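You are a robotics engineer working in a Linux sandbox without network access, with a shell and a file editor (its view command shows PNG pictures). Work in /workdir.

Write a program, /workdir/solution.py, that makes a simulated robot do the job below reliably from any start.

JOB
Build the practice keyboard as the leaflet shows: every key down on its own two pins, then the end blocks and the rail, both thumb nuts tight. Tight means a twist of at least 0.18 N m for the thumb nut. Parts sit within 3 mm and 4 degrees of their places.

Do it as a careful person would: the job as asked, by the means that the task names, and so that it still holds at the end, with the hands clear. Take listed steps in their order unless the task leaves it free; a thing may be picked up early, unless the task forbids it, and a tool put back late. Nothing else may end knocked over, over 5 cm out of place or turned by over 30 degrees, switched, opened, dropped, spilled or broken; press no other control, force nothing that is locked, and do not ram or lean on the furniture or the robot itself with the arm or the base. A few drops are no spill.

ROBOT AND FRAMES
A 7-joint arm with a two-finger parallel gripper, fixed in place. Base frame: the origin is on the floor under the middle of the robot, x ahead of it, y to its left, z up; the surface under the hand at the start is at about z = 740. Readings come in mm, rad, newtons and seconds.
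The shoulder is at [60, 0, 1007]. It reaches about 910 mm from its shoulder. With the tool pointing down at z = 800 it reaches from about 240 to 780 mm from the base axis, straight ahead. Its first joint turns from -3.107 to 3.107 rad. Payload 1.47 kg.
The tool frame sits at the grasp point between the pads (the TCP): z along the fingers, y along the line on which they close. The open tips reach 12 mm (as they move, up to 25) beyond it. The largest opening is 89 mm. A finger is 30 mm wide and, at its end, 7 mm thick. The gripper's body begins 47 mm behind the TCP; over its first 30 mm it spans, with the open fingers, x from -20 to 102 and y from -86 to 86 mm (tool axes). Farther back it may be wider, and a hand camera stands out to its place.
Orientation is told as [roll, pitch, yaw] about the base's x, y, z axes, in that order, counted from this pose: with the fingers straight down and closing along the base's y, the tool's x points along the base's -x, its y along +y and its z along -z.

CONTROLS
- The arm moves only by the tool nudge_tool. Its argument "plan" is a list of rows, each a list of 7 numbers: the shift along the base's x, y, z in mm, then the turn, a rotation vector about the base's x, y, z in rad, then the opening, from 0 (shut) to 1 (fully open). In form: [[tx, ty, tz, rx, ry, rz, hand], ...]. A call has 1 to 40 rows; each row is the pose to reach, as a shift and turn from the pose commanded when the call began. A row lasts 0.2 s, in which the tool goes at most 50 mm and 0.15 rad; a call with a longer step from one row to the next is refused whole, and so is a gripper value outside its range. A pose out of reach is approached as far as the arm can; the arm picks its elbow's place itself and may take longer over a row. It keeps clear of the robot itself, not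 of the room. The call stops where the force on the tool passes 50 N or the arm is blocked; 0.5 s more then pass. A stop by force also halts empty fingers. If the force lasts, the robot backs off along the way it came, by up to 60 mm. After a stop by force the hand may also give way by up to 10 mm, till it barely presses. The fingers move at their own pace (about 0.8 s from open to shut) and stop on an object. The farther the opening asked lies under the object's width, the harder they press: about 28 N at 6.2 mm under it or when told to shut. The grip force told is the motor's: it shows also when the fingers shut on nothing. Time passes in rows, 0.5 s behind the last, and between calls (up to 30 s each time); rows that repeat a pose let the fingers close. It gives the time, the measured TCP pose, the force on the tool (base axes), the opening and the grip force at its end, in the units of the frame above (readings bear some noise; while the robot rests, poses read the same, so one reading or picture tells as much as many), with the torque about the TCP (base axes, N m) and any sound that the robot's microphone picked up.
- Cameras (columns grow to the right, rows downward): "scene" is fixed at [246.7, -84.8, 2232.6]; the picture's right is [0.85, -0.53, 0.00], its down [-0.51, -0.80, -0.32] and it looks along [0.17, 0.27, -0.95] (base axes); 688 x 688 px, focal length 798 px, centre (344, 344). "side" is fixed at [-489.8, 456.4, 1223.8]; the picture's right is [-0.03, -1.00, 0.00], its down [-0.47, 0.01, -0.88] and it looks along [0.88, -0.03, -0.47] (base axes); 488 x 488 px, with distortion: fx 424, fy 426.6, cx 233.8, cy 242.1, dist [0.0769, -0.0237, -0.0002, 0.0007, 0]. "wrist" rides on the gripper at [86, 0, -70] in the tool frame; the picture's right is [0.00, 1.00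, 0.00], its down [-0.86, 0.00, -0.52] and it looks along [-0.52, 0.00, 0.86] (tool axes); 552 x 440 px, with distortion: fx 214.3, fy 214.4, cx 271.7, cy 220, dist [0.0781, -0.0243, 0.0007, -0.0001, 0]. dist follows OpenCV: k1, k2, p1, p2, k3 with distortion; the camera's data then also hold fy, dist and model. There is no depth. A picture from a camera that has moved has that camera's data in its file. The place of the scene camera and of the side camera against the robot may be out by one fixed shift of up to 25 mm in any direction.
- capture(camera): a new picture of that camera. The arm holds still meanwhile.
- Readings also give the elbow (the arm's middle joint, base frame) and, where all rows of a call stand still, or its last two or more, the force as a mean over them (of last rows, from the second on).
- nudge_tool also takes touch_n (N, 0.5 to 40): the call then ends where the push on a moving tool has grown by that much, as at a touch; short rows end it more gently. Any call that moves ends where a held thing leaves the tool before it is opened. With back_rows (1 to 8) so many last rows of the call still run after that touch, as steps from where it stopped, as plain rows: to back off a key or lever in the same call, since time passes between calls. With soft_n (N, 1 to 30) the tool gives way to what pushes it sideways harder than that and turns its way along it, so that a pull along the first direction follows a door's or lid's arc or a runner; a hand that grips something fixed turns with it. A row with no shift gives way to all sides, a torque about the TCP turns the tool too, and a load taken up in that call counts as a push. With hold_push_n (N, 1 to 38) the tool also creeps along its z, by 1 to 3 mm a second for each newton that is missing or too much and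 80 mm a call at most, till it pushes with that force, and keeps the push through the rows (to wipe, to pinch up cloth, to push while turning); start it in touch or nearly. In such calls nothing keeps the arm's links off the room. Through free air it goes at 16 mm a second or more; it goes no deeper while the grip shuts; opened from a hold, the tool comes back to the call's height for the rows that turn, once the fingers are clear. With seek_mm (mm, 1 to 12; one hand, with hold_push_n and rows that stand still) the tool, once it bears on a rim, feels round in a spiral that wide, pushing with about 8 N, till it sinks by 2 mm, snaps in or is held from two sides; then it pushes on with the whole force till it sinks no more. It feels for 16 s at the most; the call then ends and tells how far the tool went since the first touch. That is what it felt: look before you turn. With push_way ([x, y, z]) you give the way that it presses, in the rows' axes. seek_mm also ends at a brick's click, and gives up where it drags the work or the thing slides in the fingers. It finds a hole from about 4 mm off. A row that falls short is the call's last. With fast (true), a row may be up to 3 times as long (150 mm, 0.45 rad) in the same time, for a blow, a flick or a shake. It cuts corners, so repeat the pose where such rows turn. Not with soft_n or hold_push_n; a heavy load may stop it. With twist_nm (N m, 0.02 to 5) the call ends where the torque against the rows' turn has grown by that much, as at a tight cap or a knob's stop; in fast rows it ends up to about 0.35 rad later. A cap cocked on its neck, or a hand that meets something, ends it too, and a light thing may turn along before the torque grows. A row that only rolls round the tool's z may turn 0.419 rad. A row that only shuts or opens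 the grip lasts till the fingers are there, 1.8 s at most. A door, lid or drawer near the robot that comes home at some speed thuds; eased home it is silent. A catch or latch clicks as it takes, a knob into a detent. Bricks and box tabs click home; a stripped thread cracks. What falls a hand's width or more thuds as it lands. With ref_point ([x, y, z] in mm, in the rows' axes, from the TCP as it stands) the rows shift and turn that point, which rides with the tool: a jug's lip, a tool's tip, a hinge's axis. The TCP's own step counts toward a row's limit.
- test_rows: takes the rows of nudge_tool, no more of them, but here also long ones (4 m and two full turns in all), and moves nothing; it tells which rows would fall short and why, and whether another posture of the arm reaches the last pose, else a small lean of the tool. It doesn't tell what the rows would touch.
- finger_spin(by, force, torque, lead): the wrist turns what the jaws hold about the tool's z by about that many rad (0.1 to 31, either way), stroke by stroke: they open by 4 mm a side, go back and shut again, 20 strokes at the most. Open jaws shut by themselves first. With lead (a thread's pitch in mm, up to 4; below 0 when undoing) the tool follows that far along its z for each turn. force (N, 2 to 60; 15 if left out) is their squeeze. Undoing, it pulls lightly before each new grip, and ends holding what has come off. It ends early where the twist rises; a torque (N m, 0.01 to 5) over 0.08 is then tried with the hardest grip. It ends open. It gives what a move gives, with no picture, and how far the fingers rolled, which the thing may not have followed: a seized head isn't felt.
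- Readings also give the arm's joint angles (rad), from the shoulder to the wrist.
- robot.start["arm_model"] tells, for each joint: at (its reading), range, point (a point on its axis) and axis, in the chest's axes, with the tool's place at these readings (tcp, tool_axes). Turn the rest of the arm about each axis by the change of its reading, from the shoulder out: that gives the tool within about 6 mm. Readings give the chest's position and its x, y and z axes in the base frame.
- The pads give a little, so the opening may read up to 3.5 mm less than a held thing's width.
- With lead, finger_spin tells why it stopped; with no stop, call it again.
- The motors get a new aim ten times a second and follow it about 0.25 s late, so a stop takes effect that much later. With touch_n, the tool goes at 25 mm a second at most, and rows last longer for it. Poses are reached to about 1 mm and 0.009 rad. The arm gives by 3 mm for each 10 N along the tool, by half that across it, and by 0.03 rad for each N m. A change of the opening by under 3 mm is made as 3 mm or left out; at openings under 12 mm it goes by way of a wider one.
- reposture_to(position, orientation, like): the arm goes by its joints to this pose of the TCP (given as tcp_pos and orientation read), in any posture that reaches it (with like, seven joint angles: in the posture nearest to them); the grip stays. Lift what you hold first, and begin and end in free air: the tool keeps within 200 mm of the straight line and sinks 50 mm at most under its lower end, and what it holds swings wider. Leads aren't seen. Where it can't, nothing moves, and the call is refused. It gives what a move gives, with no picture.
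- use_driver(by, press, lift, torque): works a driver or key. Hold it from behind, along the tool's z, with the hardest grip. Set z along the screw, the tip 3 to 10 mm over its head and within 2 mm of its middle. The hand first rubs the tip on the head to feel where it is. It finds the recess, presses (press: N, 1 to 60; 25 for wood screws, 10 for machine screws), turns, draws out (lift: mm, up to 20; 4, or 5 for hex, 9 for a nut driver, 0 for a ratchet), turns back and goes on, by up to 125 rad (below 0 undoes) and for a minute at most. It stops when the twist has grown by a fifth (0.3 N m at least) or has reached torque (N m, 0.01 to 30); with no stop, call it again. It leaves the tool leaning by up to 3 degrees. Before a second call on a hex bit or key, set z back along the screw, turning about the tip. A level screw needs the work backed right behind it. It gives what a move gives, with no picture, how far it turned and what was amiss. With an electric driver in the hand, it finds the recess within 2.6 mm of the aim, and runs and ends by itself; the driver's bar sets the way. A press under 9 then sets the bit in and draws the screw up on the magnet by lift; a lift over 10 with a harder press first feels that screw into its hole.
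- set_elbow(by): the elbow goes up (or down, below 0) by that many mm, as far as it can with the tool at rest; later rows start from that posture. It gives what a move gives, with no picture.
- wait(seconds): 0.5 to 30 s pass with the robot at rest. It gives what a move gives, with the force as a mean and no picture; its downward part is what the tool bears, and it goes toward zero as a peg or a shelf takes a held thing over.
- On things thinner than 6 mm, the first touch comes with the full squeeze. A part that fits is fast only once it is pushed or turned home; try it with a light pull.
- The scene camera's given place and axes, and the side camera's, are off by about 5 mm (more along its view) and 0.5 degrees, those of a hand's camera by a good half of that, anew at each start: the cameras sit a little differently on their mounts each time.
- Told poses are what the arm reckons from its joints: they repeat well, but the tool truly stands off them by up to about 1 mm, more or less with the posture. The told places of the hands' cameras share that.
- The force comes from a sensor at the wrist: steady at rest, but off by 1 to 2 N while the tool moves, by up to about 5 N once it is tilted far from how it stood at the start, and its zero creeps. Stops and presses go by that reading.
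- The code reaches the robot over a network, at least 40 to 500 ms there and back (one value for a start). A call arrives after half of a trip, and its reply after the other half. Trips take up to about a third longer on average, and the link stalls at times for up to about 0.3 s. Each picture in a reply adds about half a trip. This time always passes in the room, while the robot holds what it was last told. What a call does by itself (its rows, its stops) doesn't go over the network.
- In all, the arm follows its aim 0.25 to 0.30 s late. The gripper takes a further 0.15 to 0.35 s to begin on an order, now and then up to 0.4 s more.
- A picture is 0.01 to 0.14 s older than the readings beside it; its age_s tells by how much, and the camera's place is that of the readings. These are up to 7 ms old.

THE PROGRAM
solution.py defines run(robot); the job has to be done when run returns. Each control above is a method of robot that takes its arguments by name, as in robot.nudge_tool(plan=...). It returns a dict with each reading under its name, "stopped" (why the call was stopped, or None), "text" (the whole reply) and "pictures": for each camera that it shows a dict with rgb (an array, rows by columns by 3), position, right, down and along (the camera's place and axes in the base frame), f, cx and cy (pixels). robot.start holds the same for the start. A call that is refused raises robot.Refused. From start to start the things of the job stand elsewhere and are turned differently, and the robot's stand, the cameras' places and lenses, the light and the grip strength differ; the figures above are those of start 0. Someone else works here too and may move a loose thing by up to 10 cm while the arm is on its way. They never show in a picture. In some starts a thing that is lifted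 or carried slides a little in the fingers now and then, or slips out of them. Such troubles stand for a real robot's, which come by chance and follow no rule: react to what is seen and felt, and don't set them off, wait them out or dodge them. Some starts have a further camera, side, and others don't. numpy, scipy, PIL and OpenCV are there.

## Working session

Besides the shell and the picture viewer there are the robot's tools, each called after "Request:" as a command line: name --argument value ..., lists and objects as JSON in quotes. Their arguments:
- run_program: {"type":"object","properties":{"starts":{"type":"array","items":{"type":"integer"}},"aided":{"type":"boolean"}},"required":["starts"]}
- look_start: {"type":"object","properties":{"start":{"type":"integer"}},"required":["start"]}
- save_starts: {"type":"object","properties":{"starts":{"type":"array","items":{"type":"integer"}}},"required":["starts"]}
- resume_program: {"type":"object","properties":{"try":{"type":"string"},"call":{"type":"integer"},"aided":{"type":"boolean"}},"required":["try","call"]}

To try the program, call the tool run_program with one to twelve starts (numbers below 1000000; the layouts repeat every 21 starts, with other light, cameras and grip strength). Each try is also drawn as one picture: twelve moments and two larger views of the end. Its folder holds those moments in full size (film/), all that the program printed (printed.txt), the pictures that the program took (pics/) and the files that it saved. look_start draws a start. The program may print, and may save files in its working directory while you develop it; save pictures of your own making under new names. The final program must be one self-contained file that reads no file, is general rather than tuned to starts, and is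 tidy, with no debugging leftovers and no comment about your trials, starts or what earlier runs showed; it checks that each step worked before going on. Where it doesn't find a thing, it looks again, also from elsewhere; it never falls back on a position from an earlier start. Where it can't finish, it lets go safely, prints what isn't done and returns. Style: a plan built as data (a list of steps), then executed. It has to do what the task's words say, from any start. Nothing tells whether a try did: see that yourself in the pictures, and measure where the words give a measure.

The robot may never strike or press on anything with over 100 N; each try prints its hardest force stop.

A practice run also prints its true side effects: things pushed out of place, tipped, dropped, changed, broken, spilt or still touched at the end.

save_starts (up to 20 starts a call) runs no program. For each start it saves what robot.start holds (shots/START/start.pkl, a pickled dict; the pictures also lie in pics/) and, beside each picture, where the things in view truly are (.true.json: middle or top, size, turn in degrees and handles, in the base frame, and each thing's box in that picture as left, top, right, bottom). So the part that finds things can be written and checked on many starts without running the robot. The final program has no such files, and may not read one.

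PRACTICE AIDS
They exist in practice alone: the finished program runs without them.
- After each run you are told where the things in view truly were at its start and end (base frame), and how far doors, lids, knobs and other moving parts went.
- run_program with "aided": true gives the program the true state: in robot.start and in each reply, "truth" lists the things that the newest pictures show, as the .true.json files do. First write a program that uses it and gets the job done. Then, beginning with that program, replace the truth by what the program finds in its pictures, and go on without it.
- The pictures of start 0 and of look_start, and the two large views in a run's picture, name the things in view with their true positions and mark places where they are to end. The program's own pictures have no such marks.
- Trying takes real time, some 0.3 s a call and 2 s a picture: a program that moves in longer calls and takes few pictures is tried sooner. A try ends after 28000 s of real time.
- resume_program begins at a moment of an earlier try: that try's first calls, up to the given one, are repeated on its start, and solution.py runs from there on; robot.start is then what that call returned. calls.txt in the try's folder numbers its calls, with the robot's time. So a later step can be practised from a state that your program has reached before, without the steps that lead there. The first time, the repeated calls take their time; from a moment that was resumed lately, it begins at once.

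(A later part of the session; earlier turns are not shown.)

View /workdir/pics/m.png

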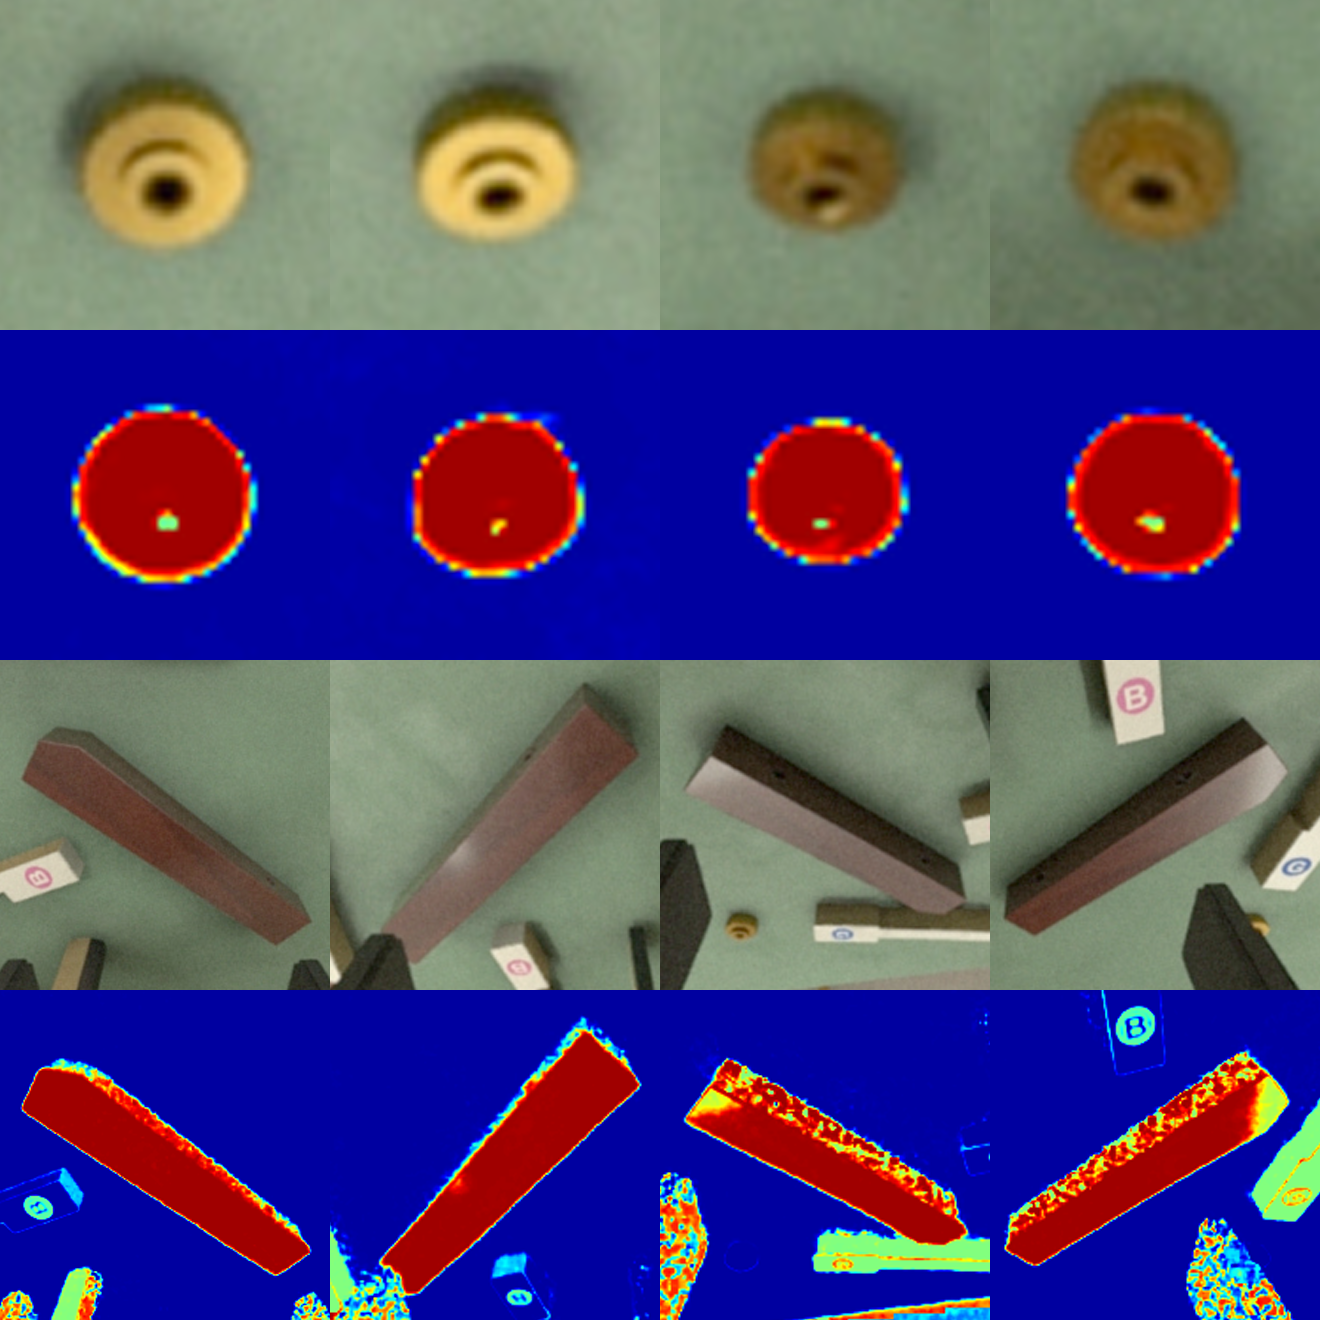

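```bash
cd /workdir && wc -l src/*.py dev/*.py
```

```text
   307 src/1_geo.py
   428 src/2_vision.py
   211 src/3_arm.py
   911 src/4_build.py
     9 dev/build.py
    39 dev/colors.py
   105 dev/debug.py
     6 dev/ed.py
    23 dev/find.py
    46 dev/fit_bed.py
    46 dev/fit_parts.py
    21 dev/fit_pins.py
    11 dev/mont.py
     2 dev/nospin.py
    15 dev/rect.py
    18 dev/rep.py
    12 dev/resume.py
    22 dev/show.py
    33 dev/t_detect.py
    36 dev/t_far.py
     9 dev/truth.py
     8 dev/x_an.py
    60 dev/x_arm.py
    24 dev/x_probe.py
     7 dev/x_rep.py
    16 dev/x_servo.py
    28 dev/x_topple.py
    41 dev/x_vis.py
  2494 total
```

```bash
cd /workdir && cat src/1_geo.py
```

```text
"""Builds the practice keyboard: white keys, black keys, end blocks, rail, thumb nuts.

The scene camera tells roughly where the parts lie. The wrist camera, calibrated on the
key bed, measures each part before the grip, in the grip, over its pins and in its seat.
Lengths are in mm, angles in rad, poses are 4 x 4 matrices.
"""
from dataclasses import dataclass, field
from functools import cache, cached_property
from itertools import chain, islice, product

import cv2
import numpy as np
from numpy.linalg import inv, norm
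from scipy.optimize import least_squares
from scipy.spatial import Delaunay
from scipy.spatial.transform import Rotation


class Trouble(Exception):
    """A step did not work out."""


# ---------------------------------------------------------------------------- poses

def pose(shift=(0, 0, 0), turn=(0, 0, 0)):
    """The pose with this place and this rotation vector."""
    T = np.eye(4)
    T[:3, :3] = cv2.Rodrigues(np.array(turn, float))[0]
    T[:3, 3] = shift
    return T


def flat(x, y, z, yaw=0.0):
    return pose((x, y, z), (0, 0, yaw))


def nudged(v):
    """A small pose from three shifts in mm and three turns in hundredths of a rad."""
    return pose(v[:3], np.asarray(v[3:6]) / 100)


def raised(T, dz):
    return pose((0, 0, dz)) @ T


def apply(T, points):
    return np.asarray(points, float) @ T[:3, :3].T + T[:3, 3]


def turn_of(R):
    return Rotation.from_matrix(R[:3, :3]).as_rotvec()


def yaw_of(T):
    return np.arctan2(T[1, 0] - T[0, 1], T[0, 0] + T[1, 1])


def tilt_of(T):
    return np.arccos(np.clip(T[2, 2], -1, 1))


def levelled(T, z):
    return flat(*T[:2, 3], z, yaw_of(T))


def wrap(angle):
    return (angle + np.pi) % (2 * np.pi) - np.pi


def apart(A, B):
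    return norm(A[:2, 3] - B[:2, 3])


def between(A, B, share):
    T = pose(turn=share * turn_of(B @ inv(A))) @ A
    T[:3, 3] = A[:3, 3] + share * (B[:3, 3] - A[:3, 3])
    return T


def lattice(*axes):
    return np.array(list(product(*axes)), float)


def grown(boxes, margin):
    return [np.add(box, (-margin, margin) * 3) for box in boxes]


def box_points(box, step):
    """Points throughout a box (x0, x1, y0, y1, z0, z1), its corners included."""
    return lattice(*(np.linspace(a, b, int((b - a) / step) + 2) for a, b in np.reshape(box, (3, 2))))


# ---------------------------------------------------------------------------- the kit
# A part's frame lies on its underside, with y along it towards the keyboard's rear.

UPRIGHT = np.eye(4)


@dataclass(eq=False)
class Shape:
    name: str
    stuff: str                  # its colour where no face tells another
    boxes: list                 # its solid, as boxes (x0, x1, y0, y1, z0, z1)
    faces: list                 # (colour, corners counter-clockwise from above, sides that show poorly...)
    probes: list = None         # (colour, points): what tells it from other things
    anchor: tuple = None        # (colour, y): a spot on its axis that a search starts from
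    least_match: float = 0.0    # below this match of its probes it is something else
    height: float = 0.0         # of its main top face
    width: float = 0.0          # between the jaws
    grip_y: float = 0.0         # where along it the jaws take it
    grip_z: float = 0.0         # how high over its underside the finger tips end
    holes: tuple = ()           # where along it the pins go in; the first goes in first
    dot: tuple = None           # (x, hue in degrees) of a white key's dot
    foot: int = -1              # the end that it can stand on: -1 for the front, 1 for the rear
    rim: np.ndarray = field(init=False)
    rim_along: np.ndarray = field(init=False)
    rim_colour: np.ndarray = field(init=False)

    def __post_init__(self):
        rim, along, colours = [], [], []
        for colour, corners, *faint in self.faces:
            corners = np.array(corners, float)
            for side, (a, b) in enumerate(zip(corners, np.roll(corners, -1, 0))):
                length = norm(b - a)
                count = 0 if side in faint else int(np.clip(length / 3, 10, 36)) if length > 5 else 1
                margin = min(1.5 / length, 0.5)
                for share in np.linspace(margin, 1 - margin, count):
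                    rim.append(a + share * (b - a))
                    along.append((b - a) / length)
                    colours.append(colour)
        self.rim, self.rim_along, self.rim_colour = np.array(rim), np.array(along), np.array(colours)

    @property
    def half_length(self):
        return max(box[3] for box in self.boxes)

    def body(self, step=20):
        return np.vstack([box_points(box, step) for box in self.boxes])

    @cached_property
    def skin(self):
        """Points spread evenly over its outside, in no order, with their normals and colours."""
        chance, points, normals = np.random.default_rng(0), [], []
        for box, axis, side in product(self.boxes, range(3), (0, 1)):
            ranges = np.reshape(box, (3, 2))
            axes = [[(a, b)[side]] if i == axis else np.arange(a + (b - a) % 1.5 / 2, b, 1.5)
                    for i, (a, b) in enumerate(ranges)]
            points.append(lattice(*axes))
            normals.append(np.tile(np.eye(3)[axis] * (2 * side - 1), (len(points[-1]), 1)))
        points, normals = np.vstack(points), np.vstack(normals)
        outside = points + 0.2 * normals
        covered = [((outside > box[0::2]) & (outside < box[1::2])).all(1) for box in self.boxes]
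        kept = chance.permutation(np.flatnonzero(~np.any(covered, axis=0)))
        points, normals = points[kept], normals[kept]
        colours = np.full(len(points), self.stuff, object)
        for colour, corners, *_ in self.faces:
            corners = np.array(corners)
            within = Delaunay(corners[:, :2]).find_simplex(points[:, :2], tol=0.001) >= 0
            colours[within & ((points[:, 2] > corners[:, 2].min() - 1) | (colour == "hole"))] = colour
        return points, normals, colours

    def distance(self, A, B):
        """How far its points are apart, at the most, between two poses."""
        return norm(apply(A, self.body()) - apply(B, self.body()), axis=1).max()

    def resting(self, turn):
        """Its pose, turned by this rotation vector, as it comes to rest on a table at the origin."""
        middle = pose((0, 0, -self.height / 2))
        T = max((pose(turn=(pitch, 0, 0)) @ pose(turn=turn) @ middle for pitch in np.linspace(-0.08, 0.08, 65)),
                key=lambda T: apply(T, self.body())[:, 2].min())
        return raised(T, -apply(T, self.body())[:, 2].min())

    @cached_property
    def lying(self):
        """Its resting poses: upright, on one side, upside down, on the other side."""
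        return [UPRIGHT] + [self.resting((0, k * np.pi / 2, 0)) for k in (1, 2, 3)]

    @cached_property
    def standing(self):
        return self.resting((-self.foot * np.pi / 2, 0, 0))

    def ways(self, T):
        """The poses in which it looks and fits just as it does at T."""
        if self is THUMB_NUT:
            return [T @ flat(0, 0, 0, turn) for turn in np.arange(0, 2 * np.pi, np.pi / 12)]
        if self is RAIL:
            return [T @ flat(0, 0, 0, turn) @ face for turn in (0, np.pi) for face in self.lying[::2]]
        return [T]


def oblong(x0, x1, y0, y1, z):
    return [(x0, y0, z), (x1, y0, z), (x1, y1, z), (x0, y1, z)]


def disc(x, y, z, radius, count=12):
    angles = np.arange(count) * 2 * np.pi / count
    radius = radius / np.cos(np.pi / count)
    return [(x + radius * np.cos(a), y + radius * np.sin(a), z) for a in angles]


def drum(radius, z0, z1, count):
    """Boxes that make up an upright cylinder."""
    angles = (np.arange(count) + 0.5) * np.pi / 2 / count
    return [(-x, x, -y, y, z0, z1) for x, y in zip(radius * np.cos(angles), radius * np.sin(angles))]


def key_probes(half, beside, rear, front, colour, top):
    """Probes for a key's red felt, bare end and playing face; beside is sure to be off the key."""
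    across = (3.2 - half, half - 3.2)
    return [("red", lattice(across, (rear - 45, rear - 36, rear - 28), [20])),
            ("wood", lattice(across, (rear - 19, rear - 5), [20])),
            (colour, lattice((-2.5, 2.5), np.linspace(front, rear - 56, 8), [top])),
            ("not red", lattice((-beside, beside), (rear - 42, rear - 30), [20]))]


def white_key(name, half, head, hue, grip_z):
    """half: half the tail's width; head: the middle of the head, from the tail's axis."""
    left, right, top = head - 11.25, head + 11.25, 20.0
    outline = [(left, -95), (right, -95), (right, -44.7), (half, -44.7), (half, 46.3),
               (-half, 46.3), (-half, -44.7), (left, -44.7)]
    outline = [(x, y, top) for i, (x, y) in enumerate(outline)
               if norm(np.subtract((x, y), outline[i - 1])) > 0.1]
    return Shape(
        name, "wood", [(-half, half, -44.7, 95, 0, top), (left, right, -95, -44.7, 0, top)],
        [("ivory", outline), ("red", oblong(-half, half, 46.3, 71.4, top)),
         ("wood", oblong(-half, half, 71.4, 95, top)), ("hole", disc(0, 83.1, top, 2.05)),
         ("dot", disc(head, -73.3, top, 8.5, 20))],
        key_probes(half, half + 4, 95, -58, "ivory", top)
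        + [("ivory", lattice((left + 3, right - 3), (-91, -58, -49), [top]))],
        ("red", 59), 0.75, top, 2 * half, 0.0, grip_z, (83.1, -70), (head, hue))


def bar_probes(half, length, top):
    along = np.linspace(8 - length, length - 8, 12)
    return [("mahogany", lattice((4 - half, 0, half - 4), along, [top])),
            ("mahogany", lattice((4 - half, half - 4), (6 - length, length - 5), [top])),
            ("not mahogany", lattice((-half - 5, half + 5), along, [top])),
            ("green", lattice((-half - 14, half + 14), along, [top])),
            ("green", lattice((-6, 6), (-length - 14, length + 14), [top]))]


WHITE_KEYS = {key.name: key for key in (
    white_key("C", 6.4, 4.85, 0, 9), white_key("D", 6.3, 0.0, -47, 9), white_key("E", 6.4, -4.85, -83, 9),
    white_key("F", 6.05, 5.2, -135, 13), white_key("G", 6.05, 1.7, 106, 9), white_key("A", 6.05, -1.7, 62, 9),
    white_key("B", 6.05, -5.2, 30, 9), white_key("high C", 11.25, 0.0, 0, 13))}
WHITE_KEY = Shape("white key", "wood", WHITE_KEYS["D"].boxes, [], key_probes(6.3, 16, 95, -58, "ivory", 20),
                  ("red", 59), 0.75, 20)
BLACK_KEY = Shape(
    "black key", "wood", [(-6.05, 6.05, -68.5, 68.5, 0, 20), (-5, 5, -64, 18.4, 20, 31.2)],
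    [("red", oblong(-6.05, 6.05, 20, 44.8, 20), 0), ("wood", oblong(-6.05, 6.05, 44.8, 68.5, 20)),
     ("hole", disc(0, 56.4, 20, 2.05)), ("black", oblong(-5, 5, -64, 19, 20), 0, 1, 3),
     ("black", oblong(-4.65, 4.65, -64, 18.4, 31.2), 1, 3)],
    key_probes(6.05, 10, 68.5, -58, "black", 28), ("red", 32), 0.75, 20, 12.1, -10.0, 16, (56.4, -50))
END_BLOCK = Shape(
    "end block", "mahogany",
    [(-14.8, 14.8, -80, 95, 0, 31), (-14.8, 14.8, -86, -80, 0, 27.6), (-14.8, 14.8, -95, -86, 0, 22.5)],
    [("mahogany", [(-14.8, -95, 22.5), (14.8, -95, 22.5), (14.8, -80, 31), (14.8, 95, 31),
                   (-14.8, 95, 31), (-14.8, -80, 31)]), ("hole", disc(0, 58.1, 31, 3.6, 18))],
    bar_probes(14.8, 95, 28), ("mahogany", 0), 0.86, 31, 29.6, -10.0, 22, (58.1, -55), foot=1)
RAIL = Shape(
    "rail", "mahogany", [(-11, 11, -125, 125, 0, 12)],
    [("mahogany", oblong(-11, 11, -125, 125, 12)),
     ("hole", disc(0, 110.3, 12, 3.6, 18)), ("hole", disc(0, -110.3, 12, 3.6))],
    bar_probes(11, 125, 12), ("mahogany", 0), 0.86, 12, 22, 20.0, 4, (110.3, -110.3))
THUMB_NUT = Shape(
    "thumb nut", "brass", drum(12.5, 4.4, 14.4, 5) + drum(6.6, 0, 4.4, 3),
    [("brass", disc(0, 0, 14.4, 12.2, 36)), ("hole", disc(0, 0, 14.4, 3.1))],
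    [("brass", np.array(disc(0, 0, 14.4, 8))), ("not brass", np.array(disc(0, 0, 14.4, 16))),
     ("green", np.array(disc(0, 0, 14.4, 22)))], ("brass", 0), 0.86, 14.4, 24.4, 0.0, 4, (0,))

BOARD_TOP, FELT_TOP, STUD_TOP = 14.6, 22.0, 72.0
REAR_PIN_Y, REAR_PIN_TOP = 83.2, 48.0
STUD_X, STUD_Y = 110.3, 57.9
WHITE_X = (-87.1, -58.75, -30.4, -16.95, 10.07, 36.93, 63.9, 82.25)
BLACK_X = (-72.85, -44.65, -3.36, 23.5, 50.36)
PINS = np.vstack([lattice(WHITE_X + BLACK_X, [REAR_PIN_Y], [REAR_PIN_TOP]),
                  lattice([x + key.dot[0] for x, key in zip(WHITE_X, WHITE_KEYS.values())], [-70], [35.5]),
                  lattice(BLACK_X, [-23], [35.5]),
                  lattice((-STUD_X, STUD_X), [STUD_Y], [STUD_TOP]), lattice((-STUD_X, STUD_X), [-55], [32])])
KEY_BED = Shape(
    "key bed", "wood",
    [(-129.8, 129.8, -102.75, 102.75, 0, BOARD_TOP),
     (-93.9, 93.9, -82.7, -10.3, BOARD_TOP, FELT_TOP), (-93.9, 93.9, 70.6, 94.9, BOARD_TOP, FELT_TOP)],
    [("wood", oblong(-129.8, 129.8, -102.75, 102.75, BOARD_TOP)),
     ("green", oblong(-93.9, 93.9, -82.7, -10.3, FELT_TOP)), ("green", oblong(-93.9, 93.9, 70.6, 94.9, FELT_TOP))],
    [("wood", lattice(np.linspace(-120, 120, 7), (2, 30, 58), [18])),
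     ("wood", lattice((-122, -102, 102, 122), np.linspace(-94, 94, 5), [18])),
     ("green", lattice(np.linspace(-85, 85, 5), (-76, -46, -17, 82), [18])),
     ("green", np.vstack([lattice((-140, 140), np.linspace(-90, 90, 5), [18]),
                          lattice(np.linspace(-110, 110, 5), (-113, 113), [18])]))],
    ("wood", 30), 0.82, 18)


def assembled(parts):
    """The shape of the key bed with these parts, as (shape, seat), on it."""
    boxes, faces = list(KEY_BED.boxes), list(KEY_BED.faces)
    for shape, seat in parts:
        for box in shape.boxes:
            corners = apply(seat, box_points(box, np.inf))
            boxes.append(np.c_[corners.min(0), corners.max(0)].ravel())
        faces += [(colour, apply(seat, corners), *faint) for colour, corners, *faint in shape.faces if colour != "hole"]
    return Shape("keyboard", "wood", boxes, faces)


# The leaflet stands on the table and leans back; its frame lies in the middle of its lower edge.
LEAFLET_HALF, LEAFLET_RUN, LEAFLET_RISE = 212.0, 152.0, 260.0
```

```bash
cd /workdir && cat src/2_vision.py
```

```text
# ---------------------------------------------------------------------------- pictures

# Means and spreads of log(red / green), log(blue / green), log(green), less those of the table.
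COLOURS = {
    "green": [((0.0, 0.0, -0.05), (0.06, 0.06, 0.35)), ((0.02, -0.04, -0.9), (0.08, 0.1, 0.5)),
              ((-0.17, -0.11, -0.3), (0.1, 0.08, 0.4))],
    "ivory": [((0.22, 0.13, 0.58), (0.05, 0.06, 0.25))],
    "wood": [((0.37, -0.16, 0.25), (0.07, 0.09, 0.25)), ((0.28, -0.02, 0.6), (0.06, 0.06, 0.15))],
    "flank": [((0.36, -0.36, -0.7), (0.09, 0.14, 0.35))],
    "red": [((1.08, 0.22, -0.85), (0.17, 0.1, 0.3)), ((0.72, 0.22, -0.25), (0.12, 0.07, 0.2))],
    "black": [((0.21, 0.14, -1.1), (0.06, 0.1, 0.55))],
    "mahogany": [((0.58, 0.06, -0.9), (0.15, 0.1, 0.4)), ((0.38, 0.15, -0.15), (0.07, 0.06, 0.25))],
    "brass": [((0.52, -1.0, -0.1), (0.14, 0.32, 0.35)), ((0.25, -0.4, 0.7), (0.12, 0.25, 0.15))],
}

GRID, CELLS = 4, 600                # the table is mapped in so many cells of so many mm each way


def log_colours(rgb):
    logs = np.log(cv2.GaussianBlur(rgb.astype(np.float32), (0, 0), 0.6) + 6)
    return np.dstack([logs[..., 0] - logs[..., 1], logs[..., 2] - logs[..., 1], logs[..., 1]])


def table_colour(rgb):
    """The green of the table in this picture, against which all other colours are told."""
    colours = log_colours(rgb).reshape(-1, 3)
    lit = colours[colours[:, 2] > 3.7]
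    limit = min(np.percentile(lit[:, 0], 8) + 0.07, -0.02)
    return np.median(lit[lit[:, 0] < limit], axis=0)


def told_pose(picture):
    axes = np.column_stack([picture["right"], picture["down"], picture["along"]])
    return pose(picture["position"], turn_of(axes))


def sample(image, uv):
    """The image at the pixel places uv; 0 outside of it."""
    flat_uv = uv.reshape(-1, 2).astype(np.float32)
    count = len(flat_uv)
    flat_uv = np.vstack([flat_uv, np.zeros((1024 - count % 1024, 2), np.float32)]).reshape(-1, 1024, 2)
    values = cv2.remap(image, flat_uv, None, cv2.INTER_LINEAR)
    return values.reshape(-1, *image.shape[2:])[:count].reshape(uv.shape[:-1] + image.shape[2:])


def hidden(points, eye, boxes):
    """Which of the points are hidden from the eye by the boxes (all in one frame)."""
    rays = eye - points
    rays = np.where(np.abs(rays) < 1e-9, 1e-9, rays)
    covered = np.zeros(len(points), bool)
    for box in boxes:
        low, high = np.reshape(box, (3, 2)).T
        a, b = (low + 0.05 - points) / rays, (high - 0.05 - points) / rays
        enter, leave = np.minimum(a, b).max(1), np.maximum(a, b).min(1)
        covered |= (leave > np.maximum(enter, 0)) & (enter < 1)
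    return covered


class View:
    """A picture with the pose of its camera and the solids that are known to be in its way."""

    def __init__(self, picture, camera, green, tool=None):
        self.image = picture["rgb"].astype(np.float32)
        self.camera, self.tool = camera, tool
        self.focal = np.array([picture["f"], picture.get("fy", picture["f"])])
        self.centre = np.array([picture["cx"], picture["cy"]]) - 0.45
        self.lens = np.array(picture.get("dist", np.zeros(5)), float)
        self.solids = []                                    # (pose, boxes)
        self.colours = log_colours(picture["rgb"]) - green.astype(np.float32)
        likely = {name: sum(np.exp(-0.5 * (((self.colours - np.float32(mean)) / np.float32(spread)) ** 2).sum(2))
                            for mean, spread in modes) for name, modes in COLOURS.items()}
        total = sum(likely.values()) + 1e-4
        self.chance = {name: value / total for name, value in likely.items()}
        self.chance["dot"] = 1 - self.chance["ivory"]
        brightness = self.colours[..., 2]
        around = cv2.dilate(brightness, np.ones((9, 9), np.uint8))
        self.chance["hole"] = np.clip((around - brightness) / 0.5, 0, 1) * (brightness < -0.4)

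    def pixels(self, seen):
        """The pixel places of points that are given in the camera's frame."""
        depth = np.maximum(seen[..., 2], 1e-3)
        x, y = seen[..., 0] / depth, seen[..., 1] / depth
        r2 = np.minimum(x * x + y * y, 3.2)
        k1, k2, p1, p2, k3 = self.lens
        gain = 1 + r2 * (k1 + r2 * (k2 + r2 * k3))
        bent = np.stack([x * gain + 2 * p1 * x * y + p2 * (r2 + 2 * x * x),
                         y * gain + p1 * (r2 + 2 * y * y) + 2 * p2 * x * y], -1)
        return np.clip(bent * self.focal + self.centre, -1e4, 1e4)

    def project(self, points):
        return self.pixels(apply(inv(self.camera), points))

    def shows(self, points):
        uv = self.project(points)
        free = (uv > 3).all(1) & (uv < np.array(self.image.shape[1::-1]) - 4).all(1)
        for T, boxes in self.solids:
            back = inv(T)
            free &= ~hidden(apply(back, points), apply(back, self.camera[:3, 3]), boxes)
        return free

    def chance_at(self, colour, points):
        if colour.startswith("not "):
            return 1 - self.chance_at(colour[4:], points)
        return sample(self.chance[colour], self.project(points))


def match(view, probes, places, level):
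    """How well the probes fit at each of the places (x, y, yaw): from 0 to 1."""
    cos, sin = np.cos(places[:, 2:3]), np.sin(places[:, 2:3])
    score = np.ones(len(places))
    for colour, points in probes:
        x, y, z = points.T
        world = np.stack([places[:, :1] + cos * x - sin * y, places[:, 1:2] + sin * x + cos * y,
                          np.broadcast_to(level + z, (len(places), len(z)))], -1)
        score *= 0.02 + view.chance_at(colour, world.astype(np.float32)).mean(1)
    return score ** (1 / len(probes))


def polish(view, probes, place, level, steps=((3, 0.04), (2, 0.025), (1.5, 0.015), (1, 0.01), (0.7, 0.005))):
    """Climbs to the best match near a place, by steps of (shift, turn)."""
    for shift, turn in steps:
        places = place + lattice(*[np.arange(-2, 3)] * 3) * (shift, shift, turn)
        scores = match(view, probes, places, level)
        weights = np.exp((scores - scores.max()) / 0.004)
        place = weights @ places / weights.sum()
    return scores.max(), place


def search(view, shape, level, spots):
    """The poses at which the shape lies on the table, with its anchor among the spots; best first."""
    colour, anchor_y = shape.anchor
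    spots = spots[view.chance_at(colour, np.c_[spots, np.full(len(spots), level + shape.height)]) > 0.45]
    spots = spots[::len(spots) // 2500 + 1]
    yaws = np.zeros(1) if shape is THUMB_NUT else np.arange(0, 2 * np.pi if anchor_y else np.pi, np.radians(5))
    if shape is THUMB_NUT:
        spots = (spots[:, None] + lattice((-4, 4), (-4, 4))).reshape(-1, 2)
    if not len(spots):
        return []
    places = np.vstack([np.c_[spots + anchor_y * np.array([np.sin(yaw), -np.cos(yaw)]), np.full(len(spots), yaw)]
                        for yaw in yaws])
    rough = [(name, points[::len(points) // 6 + 1]) for name, points in shape.probes]
    scores = np.concatenate([match(view, rough, chunk, level) for chunk in np.array_split(places, len(yaws))])
    anchors = np.tile(spots, (len(yaws), 1))
    found = []
    for _ in range(30):
        best = scores.argmax()
        if scores[best] < 0.6 * shape.least_match:
            break
        scores[norm(anchors - anchors[best], axis=1) < max(16, shape.width)] = 0
        score, (x, y, yaw) = polish(view, shape.probes, places[best], level)
        if score > shape.least_match:
            found.append((score, flat(x, y, level, yaw)))
    kept = []
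    for score, T in sorted(found, key=lambda hit: -hit[0]):
        offsets = [np.abs(apply(inv(other), T[:3, 3])) for _, other in kept]
        if all(x > 15 or y > shape.half_length + 8 for x, y, _ in offsets):
            kept.append((score, T))
    return kept


def search_bed(view, keyboard, level, spots):
    """The best match and pose of the keyboard, as far as it is built, among the spots."""
    faces = [(colour, np.array(corners)) for colour, corners, *_ in keyboard.faces]
    groups = {}
    for x, y in lattice(np.arange(-122, 123, 6.1), np.arange(-95, 96, 9.5)):
        depths = [cv2.pointPolygonTest(corners[:, :2].astype(np.float32), (x, y), True) for _, corners in faces]
        over = [(corners[0, 2], -depth, colour) for depth, (colour, corners) in zip(depths, faces) if depth > -2]
        z, outside, colour = max(over)
        if outside < -3:
            groups.setdefault((colour, y > 0), []).append((x, y, z))
    rim = np.vstack([lattice((-140, 140), np.linspace(-90, 90, 5), [BOARD_TOP]),
                     lattice(np.linspace(-110, 110, 5), (-113, 113), [BOARD_TOP])])
    chance = np.random.default_rng(0)
    probes = [(colour, chance.permutation(points)[:40]) for (colour, _), points in groups.items() if len(points) > 12]
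    probes += [("green", chance.permutation(rim))] * 2
    rough = [(colour, points[:7]) for colour, points in probes[:-1]]
    places = np.vstack([np.c_[spots, np.full(len(spots), yaw)] for yaw in np.arange(0, 2 * np.pi, 0.09)])
    scores = np.concatenate([match(view, rough, chunk, level) for chunk in np.array_split(places, 70)])
    steps = ((5, 0.05), (3, 0.025), (2, 0.015), (1, 0.01))
    score, (x, y, yaw) = max((polish(view, probes, places[i], level, steps) for i in np.argsort(-scores)[:5]),
                             key=lambda hit: hit[0])
    return score, flat(x, y, level, yaw)


def name_white_key(view, T):
    """Which white key lies at T, by the hue of its dot and by its outline, and its pose."""
    grid = lattice(np.arange(-17, 17.1, 2), (-90, -87, -58, -52, -30, -5, 20), [20])
    guesses = []
    for key in WHITE_KEYS.values():
        _, (x, y, yaw) = polish(view, key.probes, np.r_[T[:2, 3], yaw_of(T)], T[2, 3], ((2, 0.02), (1, 0.01)))
        place = flat(x, y, T[2, 3], yaw)
        head, hue = key.dot
        dot = np.array(disc(head, -73.3, 20, 6) + disc(head, -73.3, 20, 4))
        red, blue, _ = sample(view.colours, view.project(apply(place, dot))).mean(0) - COLOURS["ivory"][0][0]
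        inside = hidden(grid - (0, 0, 1), np.array([0, 0, 1e5]), key.boxes)
        misfit = np.abs(view.chance_at("ivory", apply(place, grid)) - inside).mean()
        guesses.append((abs(wrap(np.arctan2(blue, red) - np.radians(hue))) + 4 * misfit, key, place))
    return min(guesses, key=lambda guess: guess[0])[1:]


def find_parts(view, shapes, level, spots):
    """The parts of these shapes that lie on the table among the spots, as (shape, pose)."""
    parts = []
    if any(shape.dot for shape in shapes):
        parts += [name_white_key(view, T) for _, T in search(view, WHITE_KEY, level, spots)]
    for shape in shapes:
        if not shape.dot:
            parts += [(shape, T) for _, T in search(view, shape, level, spots)]
    return parts


def table_spots(view, level):
    """A grid of the places within the arm's reach that the view shows on the table."""
    green = cv2.morphologyEx((view.chance["green"] > 0.8).astype(np.uint8), cv2.MORPH_OPEN, np.ones((7, 7)))
    count, labels, stats, _ = cv2.connectedComponentsWithStats(green)
    spots = lattice(np.arange(-400, 1100, GRID), np.arange(-1000, 1000, GRID))
    if count < 2:
        return spots[:0]
    areas = stats[1:, cv2.CC_STAT_AREA]
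    patches = np.isin(labels, 1 + np.flatnonzero(areas > 0.15 * areas.max()))
    hull = cv2.convexHull(np.argwhere(patches)[:, ::-1].astype(np.int32))
    table = cv2.fillConvexPoly(np.zeros(green.shape, np.float32), hull, 1)
    spots = spots[norm(spots, axis=1) < 1080]
    return spots[sample(table, view.project(np.c_[spots, np.full(len(spots), level)])) > 0.5]


def find_leaflet(view, level, spots):
    """The leaflet's pose and how well it matches."""
    def on_sheet(across, up):
        return np.array([(x, s * LEAFLET_RUN, s * LEAFLET_RISE) for x in across for s in up])

    across = np.linspace(-200, 200, 7)
    probes = [("ivory", on_sheet(across, (0.04, 0.3, 0.6, 0.96))),
              ("ivory", on_sheet((-202, 202), np.linspace(0.05, 0.95, 6))),
              ("green", lattice(across, [-10], [0])),
              ("not ivory", np.vstack([on_sheet((-224, 224), (0.1, 0.4, 0.7)), on_sheet(across, [1.06])]))]
    places = np.array([(x, y, np.arctan2(y, x) - np.pi / 2 + turn)
                       for x, y in spots for turn in np.arange(-1.3, 1.31, 0.1)])
    scores = match(view, probes, places, level)
    steps = [(10, 0.05), (6, 0.03), (4, 0.02), (2, 0.01)]
    score, (x, y, yaw) = max((polish(view, probes, places[i], level, steps) for i in np.argsort(-scores)[:6]),
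                             key=lambda hit: hit[0])
    return score, flat(x, y, level, yaw)


def in_sight(view, shape, T):
    """Which of the shape's rim points the view shows with the shape at T."""
    return view.shows(apply(T, shape.rim)) & ~hidden(shape.rim, apply(inv(T), view.camera[:3, 3]), shape.boxes)


def trace(view, shape, T, reach):
    """Finds the shape's edges within reach pixels of where the pose T puts them.

    Gives the rim points found, their pixel places and normals, and how many were looked for.
    """
    visible = in_sight(view, shape, T)
    points, colours = shape.rim[visible], shape.rim_colour[visible]
    if not len(points):
        return points, np.zeros((0, 2)), np.zeros((0, 2)), 0
    uv = view.project(apply(T, points))
    along = view.project(apply(T, points + shape.rim_along[visible])) - uv
    along /= norm(along, axis=1, keepdims=True) + 1e-9
    outward = along[:, ::-1] * (-1, 1)
    offsets = np.arange(-reach - 2.5, reach + 2.51, 0.25)
    line = uv[:, None] + offsets[:, None] * outward[:, None]
    profile = sum(sample(view.image, line + k * along[:, None]) for k in (-0.8, 0, 0.8)) / 3
    slope = norm(profile[:, 4:] - profile[:, :-4], axis=2)
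    offsets, line = offsets[2:-2], line[:, 2:-2]
    fitting = np.zeros_like(slope)
    for colour in set(colours):
        rows = colours == colour
        inner = sample(view.chance[colour], line[rows] - 1.8 * outward[rows, None])
        outer = sample(view.chance[colour], line[rows] + 1.8 * outward[rows, None])
        fitting[rows] = (0.1 + inner) * (1.4 - outer)
    peak = (slope >= np.roll(slope, 1, 1)) & (slope >= np.roll(slope, -1, 1)) & (np.abs(offsets) <= reach)
    merit = peak * np.sqrt(slope) * fitting * np.exp(-0.5 * (offsets / reach) ** 2)
    rows, best = np.arange(len(points)), merit.argmax(1)
    top = slope[rows, best]
    weight = np.maximum(slope - 0.5 * top[:, None], 0) * (np.abs(offsets - offsets[best, None]) <= 1.5)
    shift = weight @ offsets / (weight.sum(1) + 1e-9)
    good = (top > 4) & (merit[rows, best] > 0)
    return points[good], (uv + shift[:, None] * outward)[good], outward[good], len(points)


def adjust(views, shape, arrange, spread, reaches):
    """Fits numbers x, expected within spread of 0, to the shape's edges in the views.

    arrange(x) puts the views' cameras in place and gives the shape's pose. The answer is that
    pose, x, and the share of the visible edges that were found where the fit puts them.
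    """
    spread = np.array(spread, float)
    scaled = np.zeros(len(spread))

    def misses(scaled):
        T = arrange(scaled * spread)
        return np.concatenate([((view.project(apply(T, points)) - uv) * outward).sum(1)
                               for view, (points, uv, outward, _) in zip(views, edges)])

    def costs(scaled):
        miss = misses(scaled) / max(0.35, reach / 5)
        return np.r_[0.6 * np.sign(miss) * np.sqrt(np.log1p(miss ** 2)), scaled]

    for reach in reaches:
        edges = [trace(view, shape, arrange(scaled * spread), reach) for view in views]
        scaled = least_squares(costs, scaled, max_nfev=10).x
    looked_for = sum(count for *_, count in edges)
    share = (np.abs(misses(scaled)) < 0.8).sum() / max(looked_for, 25)
    return arrange(scaled * spread), scaled * spread, share


def refine(view, shape, T, spread, reaches=(6, 4, 2.5, 1.5, 1.5)):
    """The shape's pose near T from its edges, and the share of them that fit."""
    T, _, share = adjust([view], shape, lambda x: T @ nudged(x), spread, reaches)
    return T, share



# ---------------------------------------------------------------------------- parts in any pose

# The colours that a surface may show, lit or in the shade, and how much each counts.
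LOOKS = {
    "green": {"green": 1}, "wood": {"wood": 1, "flank": 1, "black": 0.2}, "ivory": {"ivory": 1, "black": 0.3},
    "red": {"red": 1, "mahogany": 0.6}, "black": {"black": 1}, "brass": {"brass": 1, "flank": 0.5},
    "mahogany": {"mahogany": 1, "red": 0.8, "black": 0.4}, "hole": {"hole": 1}, "dot": {"dot": 1, "ivory": 0.5},
}


class Clues:
    """Tells for each pixel of a view how much better a colour explains it than the known things do."""

    def __init__(self, view, points, colours):
        """points: the known surfaces; where their colours are not among LOOKS, anything may show."""
        self.view = view
        height, width = view.image.shape[:2]
        seen = apply(inv(view.camera), points)
        u, v = (view.pixels(seen) / 3).astype(int).T
        order = np.argsort(-seen[:, 2])
        order = order[((seen[:, 2] > 30) & (u >= 0) & (v >= 0) & (u <= width // 3) & (v <= height // 3))[order]]
        drawn = np.full((height // 3 + 1, width // 3 + 1), "", object)
        drawn[v[order], u[order]] = colours[order]

        def about(cells):
            return np.kron(cv2.dilate(cells.astype(np.uint8), np.ones((3, 3))), np.ones((3, 3)))[:height, :width]

        fit = {name: sum(weight * view.chance[colour] for colour, weight in looks.items())
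               for name, looks in LOOKS.items()}
        known = np.max([about(drawn == name) * fit[name] for name in LOOKS] + [about(drawn == "any"), 1 - about(drawn != "")], 0)
        clear = np.zeros((height, width), np.uint8)
        clear[2:-2, 2:-2] = 1
        for T, boxes in view.solids:
            for box in grown(boxes, 1):
                corners = apply(inv(view.camera) @ T, box_points(box, 12))
                if (corners[:, 2] > 10).sum() > 2:
                    cv2.fillConvexPoly(clear, cv2.convexHull(view.pixels(corners[corners[:, 2] > 10]).astype(np.int32)), 0)
        self.gain = np.float32([clear * np.log((0.1 + fit[name]) / (0.1 + known)) for name in LOOKS])

    def for_any_of(self, shape, points):
        """How much the pixels at these points speak for some colour of the shape."""
        kinds = [i for i, name in enumerate(LOOKS) if name in set(shape.skin[2]) - {"hole", "dot"}]
        return sample(cv2.GaussianBlur(self.gain[kinds].max(0), (0, 0), 2), self.view.project(points))


def support(clues, shape, poses, count):
    """How much the views speak for the shape at each of the poses, by so many points of its skin."""
    points, normals, colours = (values[:count] for values in shape.skin)
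    points, normals = np.float32(points), np.float32(normals)
    kinds = np.array([list(LOOKS).index(colour) for colour in colours])
    total = np.zeros(len(poses))
    for clue in clues:
        placed = np.float32(inv(clue.view.camera) @ poses)
        turned = placed[:, :3, :3].transpose(0, 2, 1)
        seen = points @ turned + placed[:, None, :3, 3]
        facing = np.maximum(-np.einsum("ijk,ijk->ij", normals @ turned, seen), 0) / norm(seen, axis=2)
        u, v = np.clip(clue.view.pixels(seen) + 0.5, 0, np.array(clue.gain.shape[:0:-1]) - 1).astype(int).transpose(2, 0, 1)
        total += (facing * clue.gain[kinds, v, u]).mean(1)
    return 4 * total / len(clues)


def climb(clues, shape, T, spread, rounds, count):
    """The best supported pose near T, and its support."""
    chance, middle = np.random.default_rng(0), pose((0, 0, shape.height / 2))
    swing = 60 / shape.half_length
    spread = spread * np.array([1, 1.5, 1, swing * 1.6, 6, swing * 1.6])
    for _ in range(rounds):
        steps = chance.normal(size=(40, 6)) * spread
        steps = np.vstack([steps, -steps])
        scores = support(clues, shape, T @ middle @ np.array([nudged(step) for step in steps]) @ inv(middle), count)
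        best = steps[np.argsort(-scores)[:12]]
        T = T @ middle @ nudged(best.mean(0)) @ inv(middle)
        spread = 0.5 * spread + 0.45 * np.sqrt((best ** 2).mean(0))
    return support(clues, shape, T[None], count)[0], T


def likely_axes(clues, shape, near, level):
    """Poses whose y axes run where the views show something as long as the shape."""
    step, reach = 4, 50
    length = int(0.9 * shape.half_length / step) * (shape is not THUMB_NUT)
    heights = np.arange(7, 92, 6)
    across = np.arange(-reach - length, reach + length + 1) * step
    grid = np.stack(np.meshgrid(near[0] + across, near[1] + across, level + heights, indexing="ij"), -1)
    volume = np.moveaxis(sum(clue.for_any_of(shape, grid) for clue in clues), 2, 0).copy()
    shares = np.linspace(-1, 1, 11)
    rods = list(product(np.arange(0, np.pi, 0.07) if length else [0], *[range(0, len(heights), 2)] * 2))
    best, which = np.full((2 * reach + 1,) * 2, -np.inf), np.zeros((2 * reach + 1,) * 2, int)
    for index, (yaw, front, rear) in enumerate(rods):
        if length or front == rear:
            offsets = np.c_[np.interp(shares, (-1, 1), (front, rear)), length * (1 + np.outer(shares, (-np.sin(yaw), np.cos(yaw))))]
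            score = sum(volume[k, i:i + 2 * reach + 1, j:j + 2 * reach + 1] for k, i, j in np.round(offsets).astype(int))
            which[score > best] = index
            best = np.maximum(best, score)
    for _ in range(5):
        i, j = np.unravel_index(best.argmax(), best.shape)
        best[max(i - 5, 0):i + 6, max(j - 5, 0):j + 6] = -np.inf
        yaw, front, rear = rods[which[i, j]]
        middle = grid[i + length, j + length, (front + rear) // 2]
        yield flat(*middle, yaw) @ pose(turn=(np.arctan2(heights[rear] - heights[front], 2 * length * step), 0, 0))


def find_anyhow(clues, shape, near, level):
    """The support and pose of a part of this shape that lies in any way about the pose near."""
    turns = np.arange(0, 2 * np.pi, np.pi / 2 if shape is THUMB_NUT else np.pi)
    guesses = [near] + [axis @ flat(0, 0, 0, turn) @ pose(turn=(0, k * np.pi / 2, 0)) @ pose((0, 0, -shape.height / 2))
                        for axis in likely_axes(clues, shape, near[:2, 3], level) for turn in turns for k in range(4)]
    for keep, spread, rounds, count in ((14, 4, 7, 250), (4, 2, 7, 900), (1, 1, 7, 4000)):
        found = sorted((climb(clues, shape, T, spread, rounds, count) for T in guesses), key=lambda hit: -hit[0])
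        guesses = [T for _, T in found[:keep]]
    return found[0]
```

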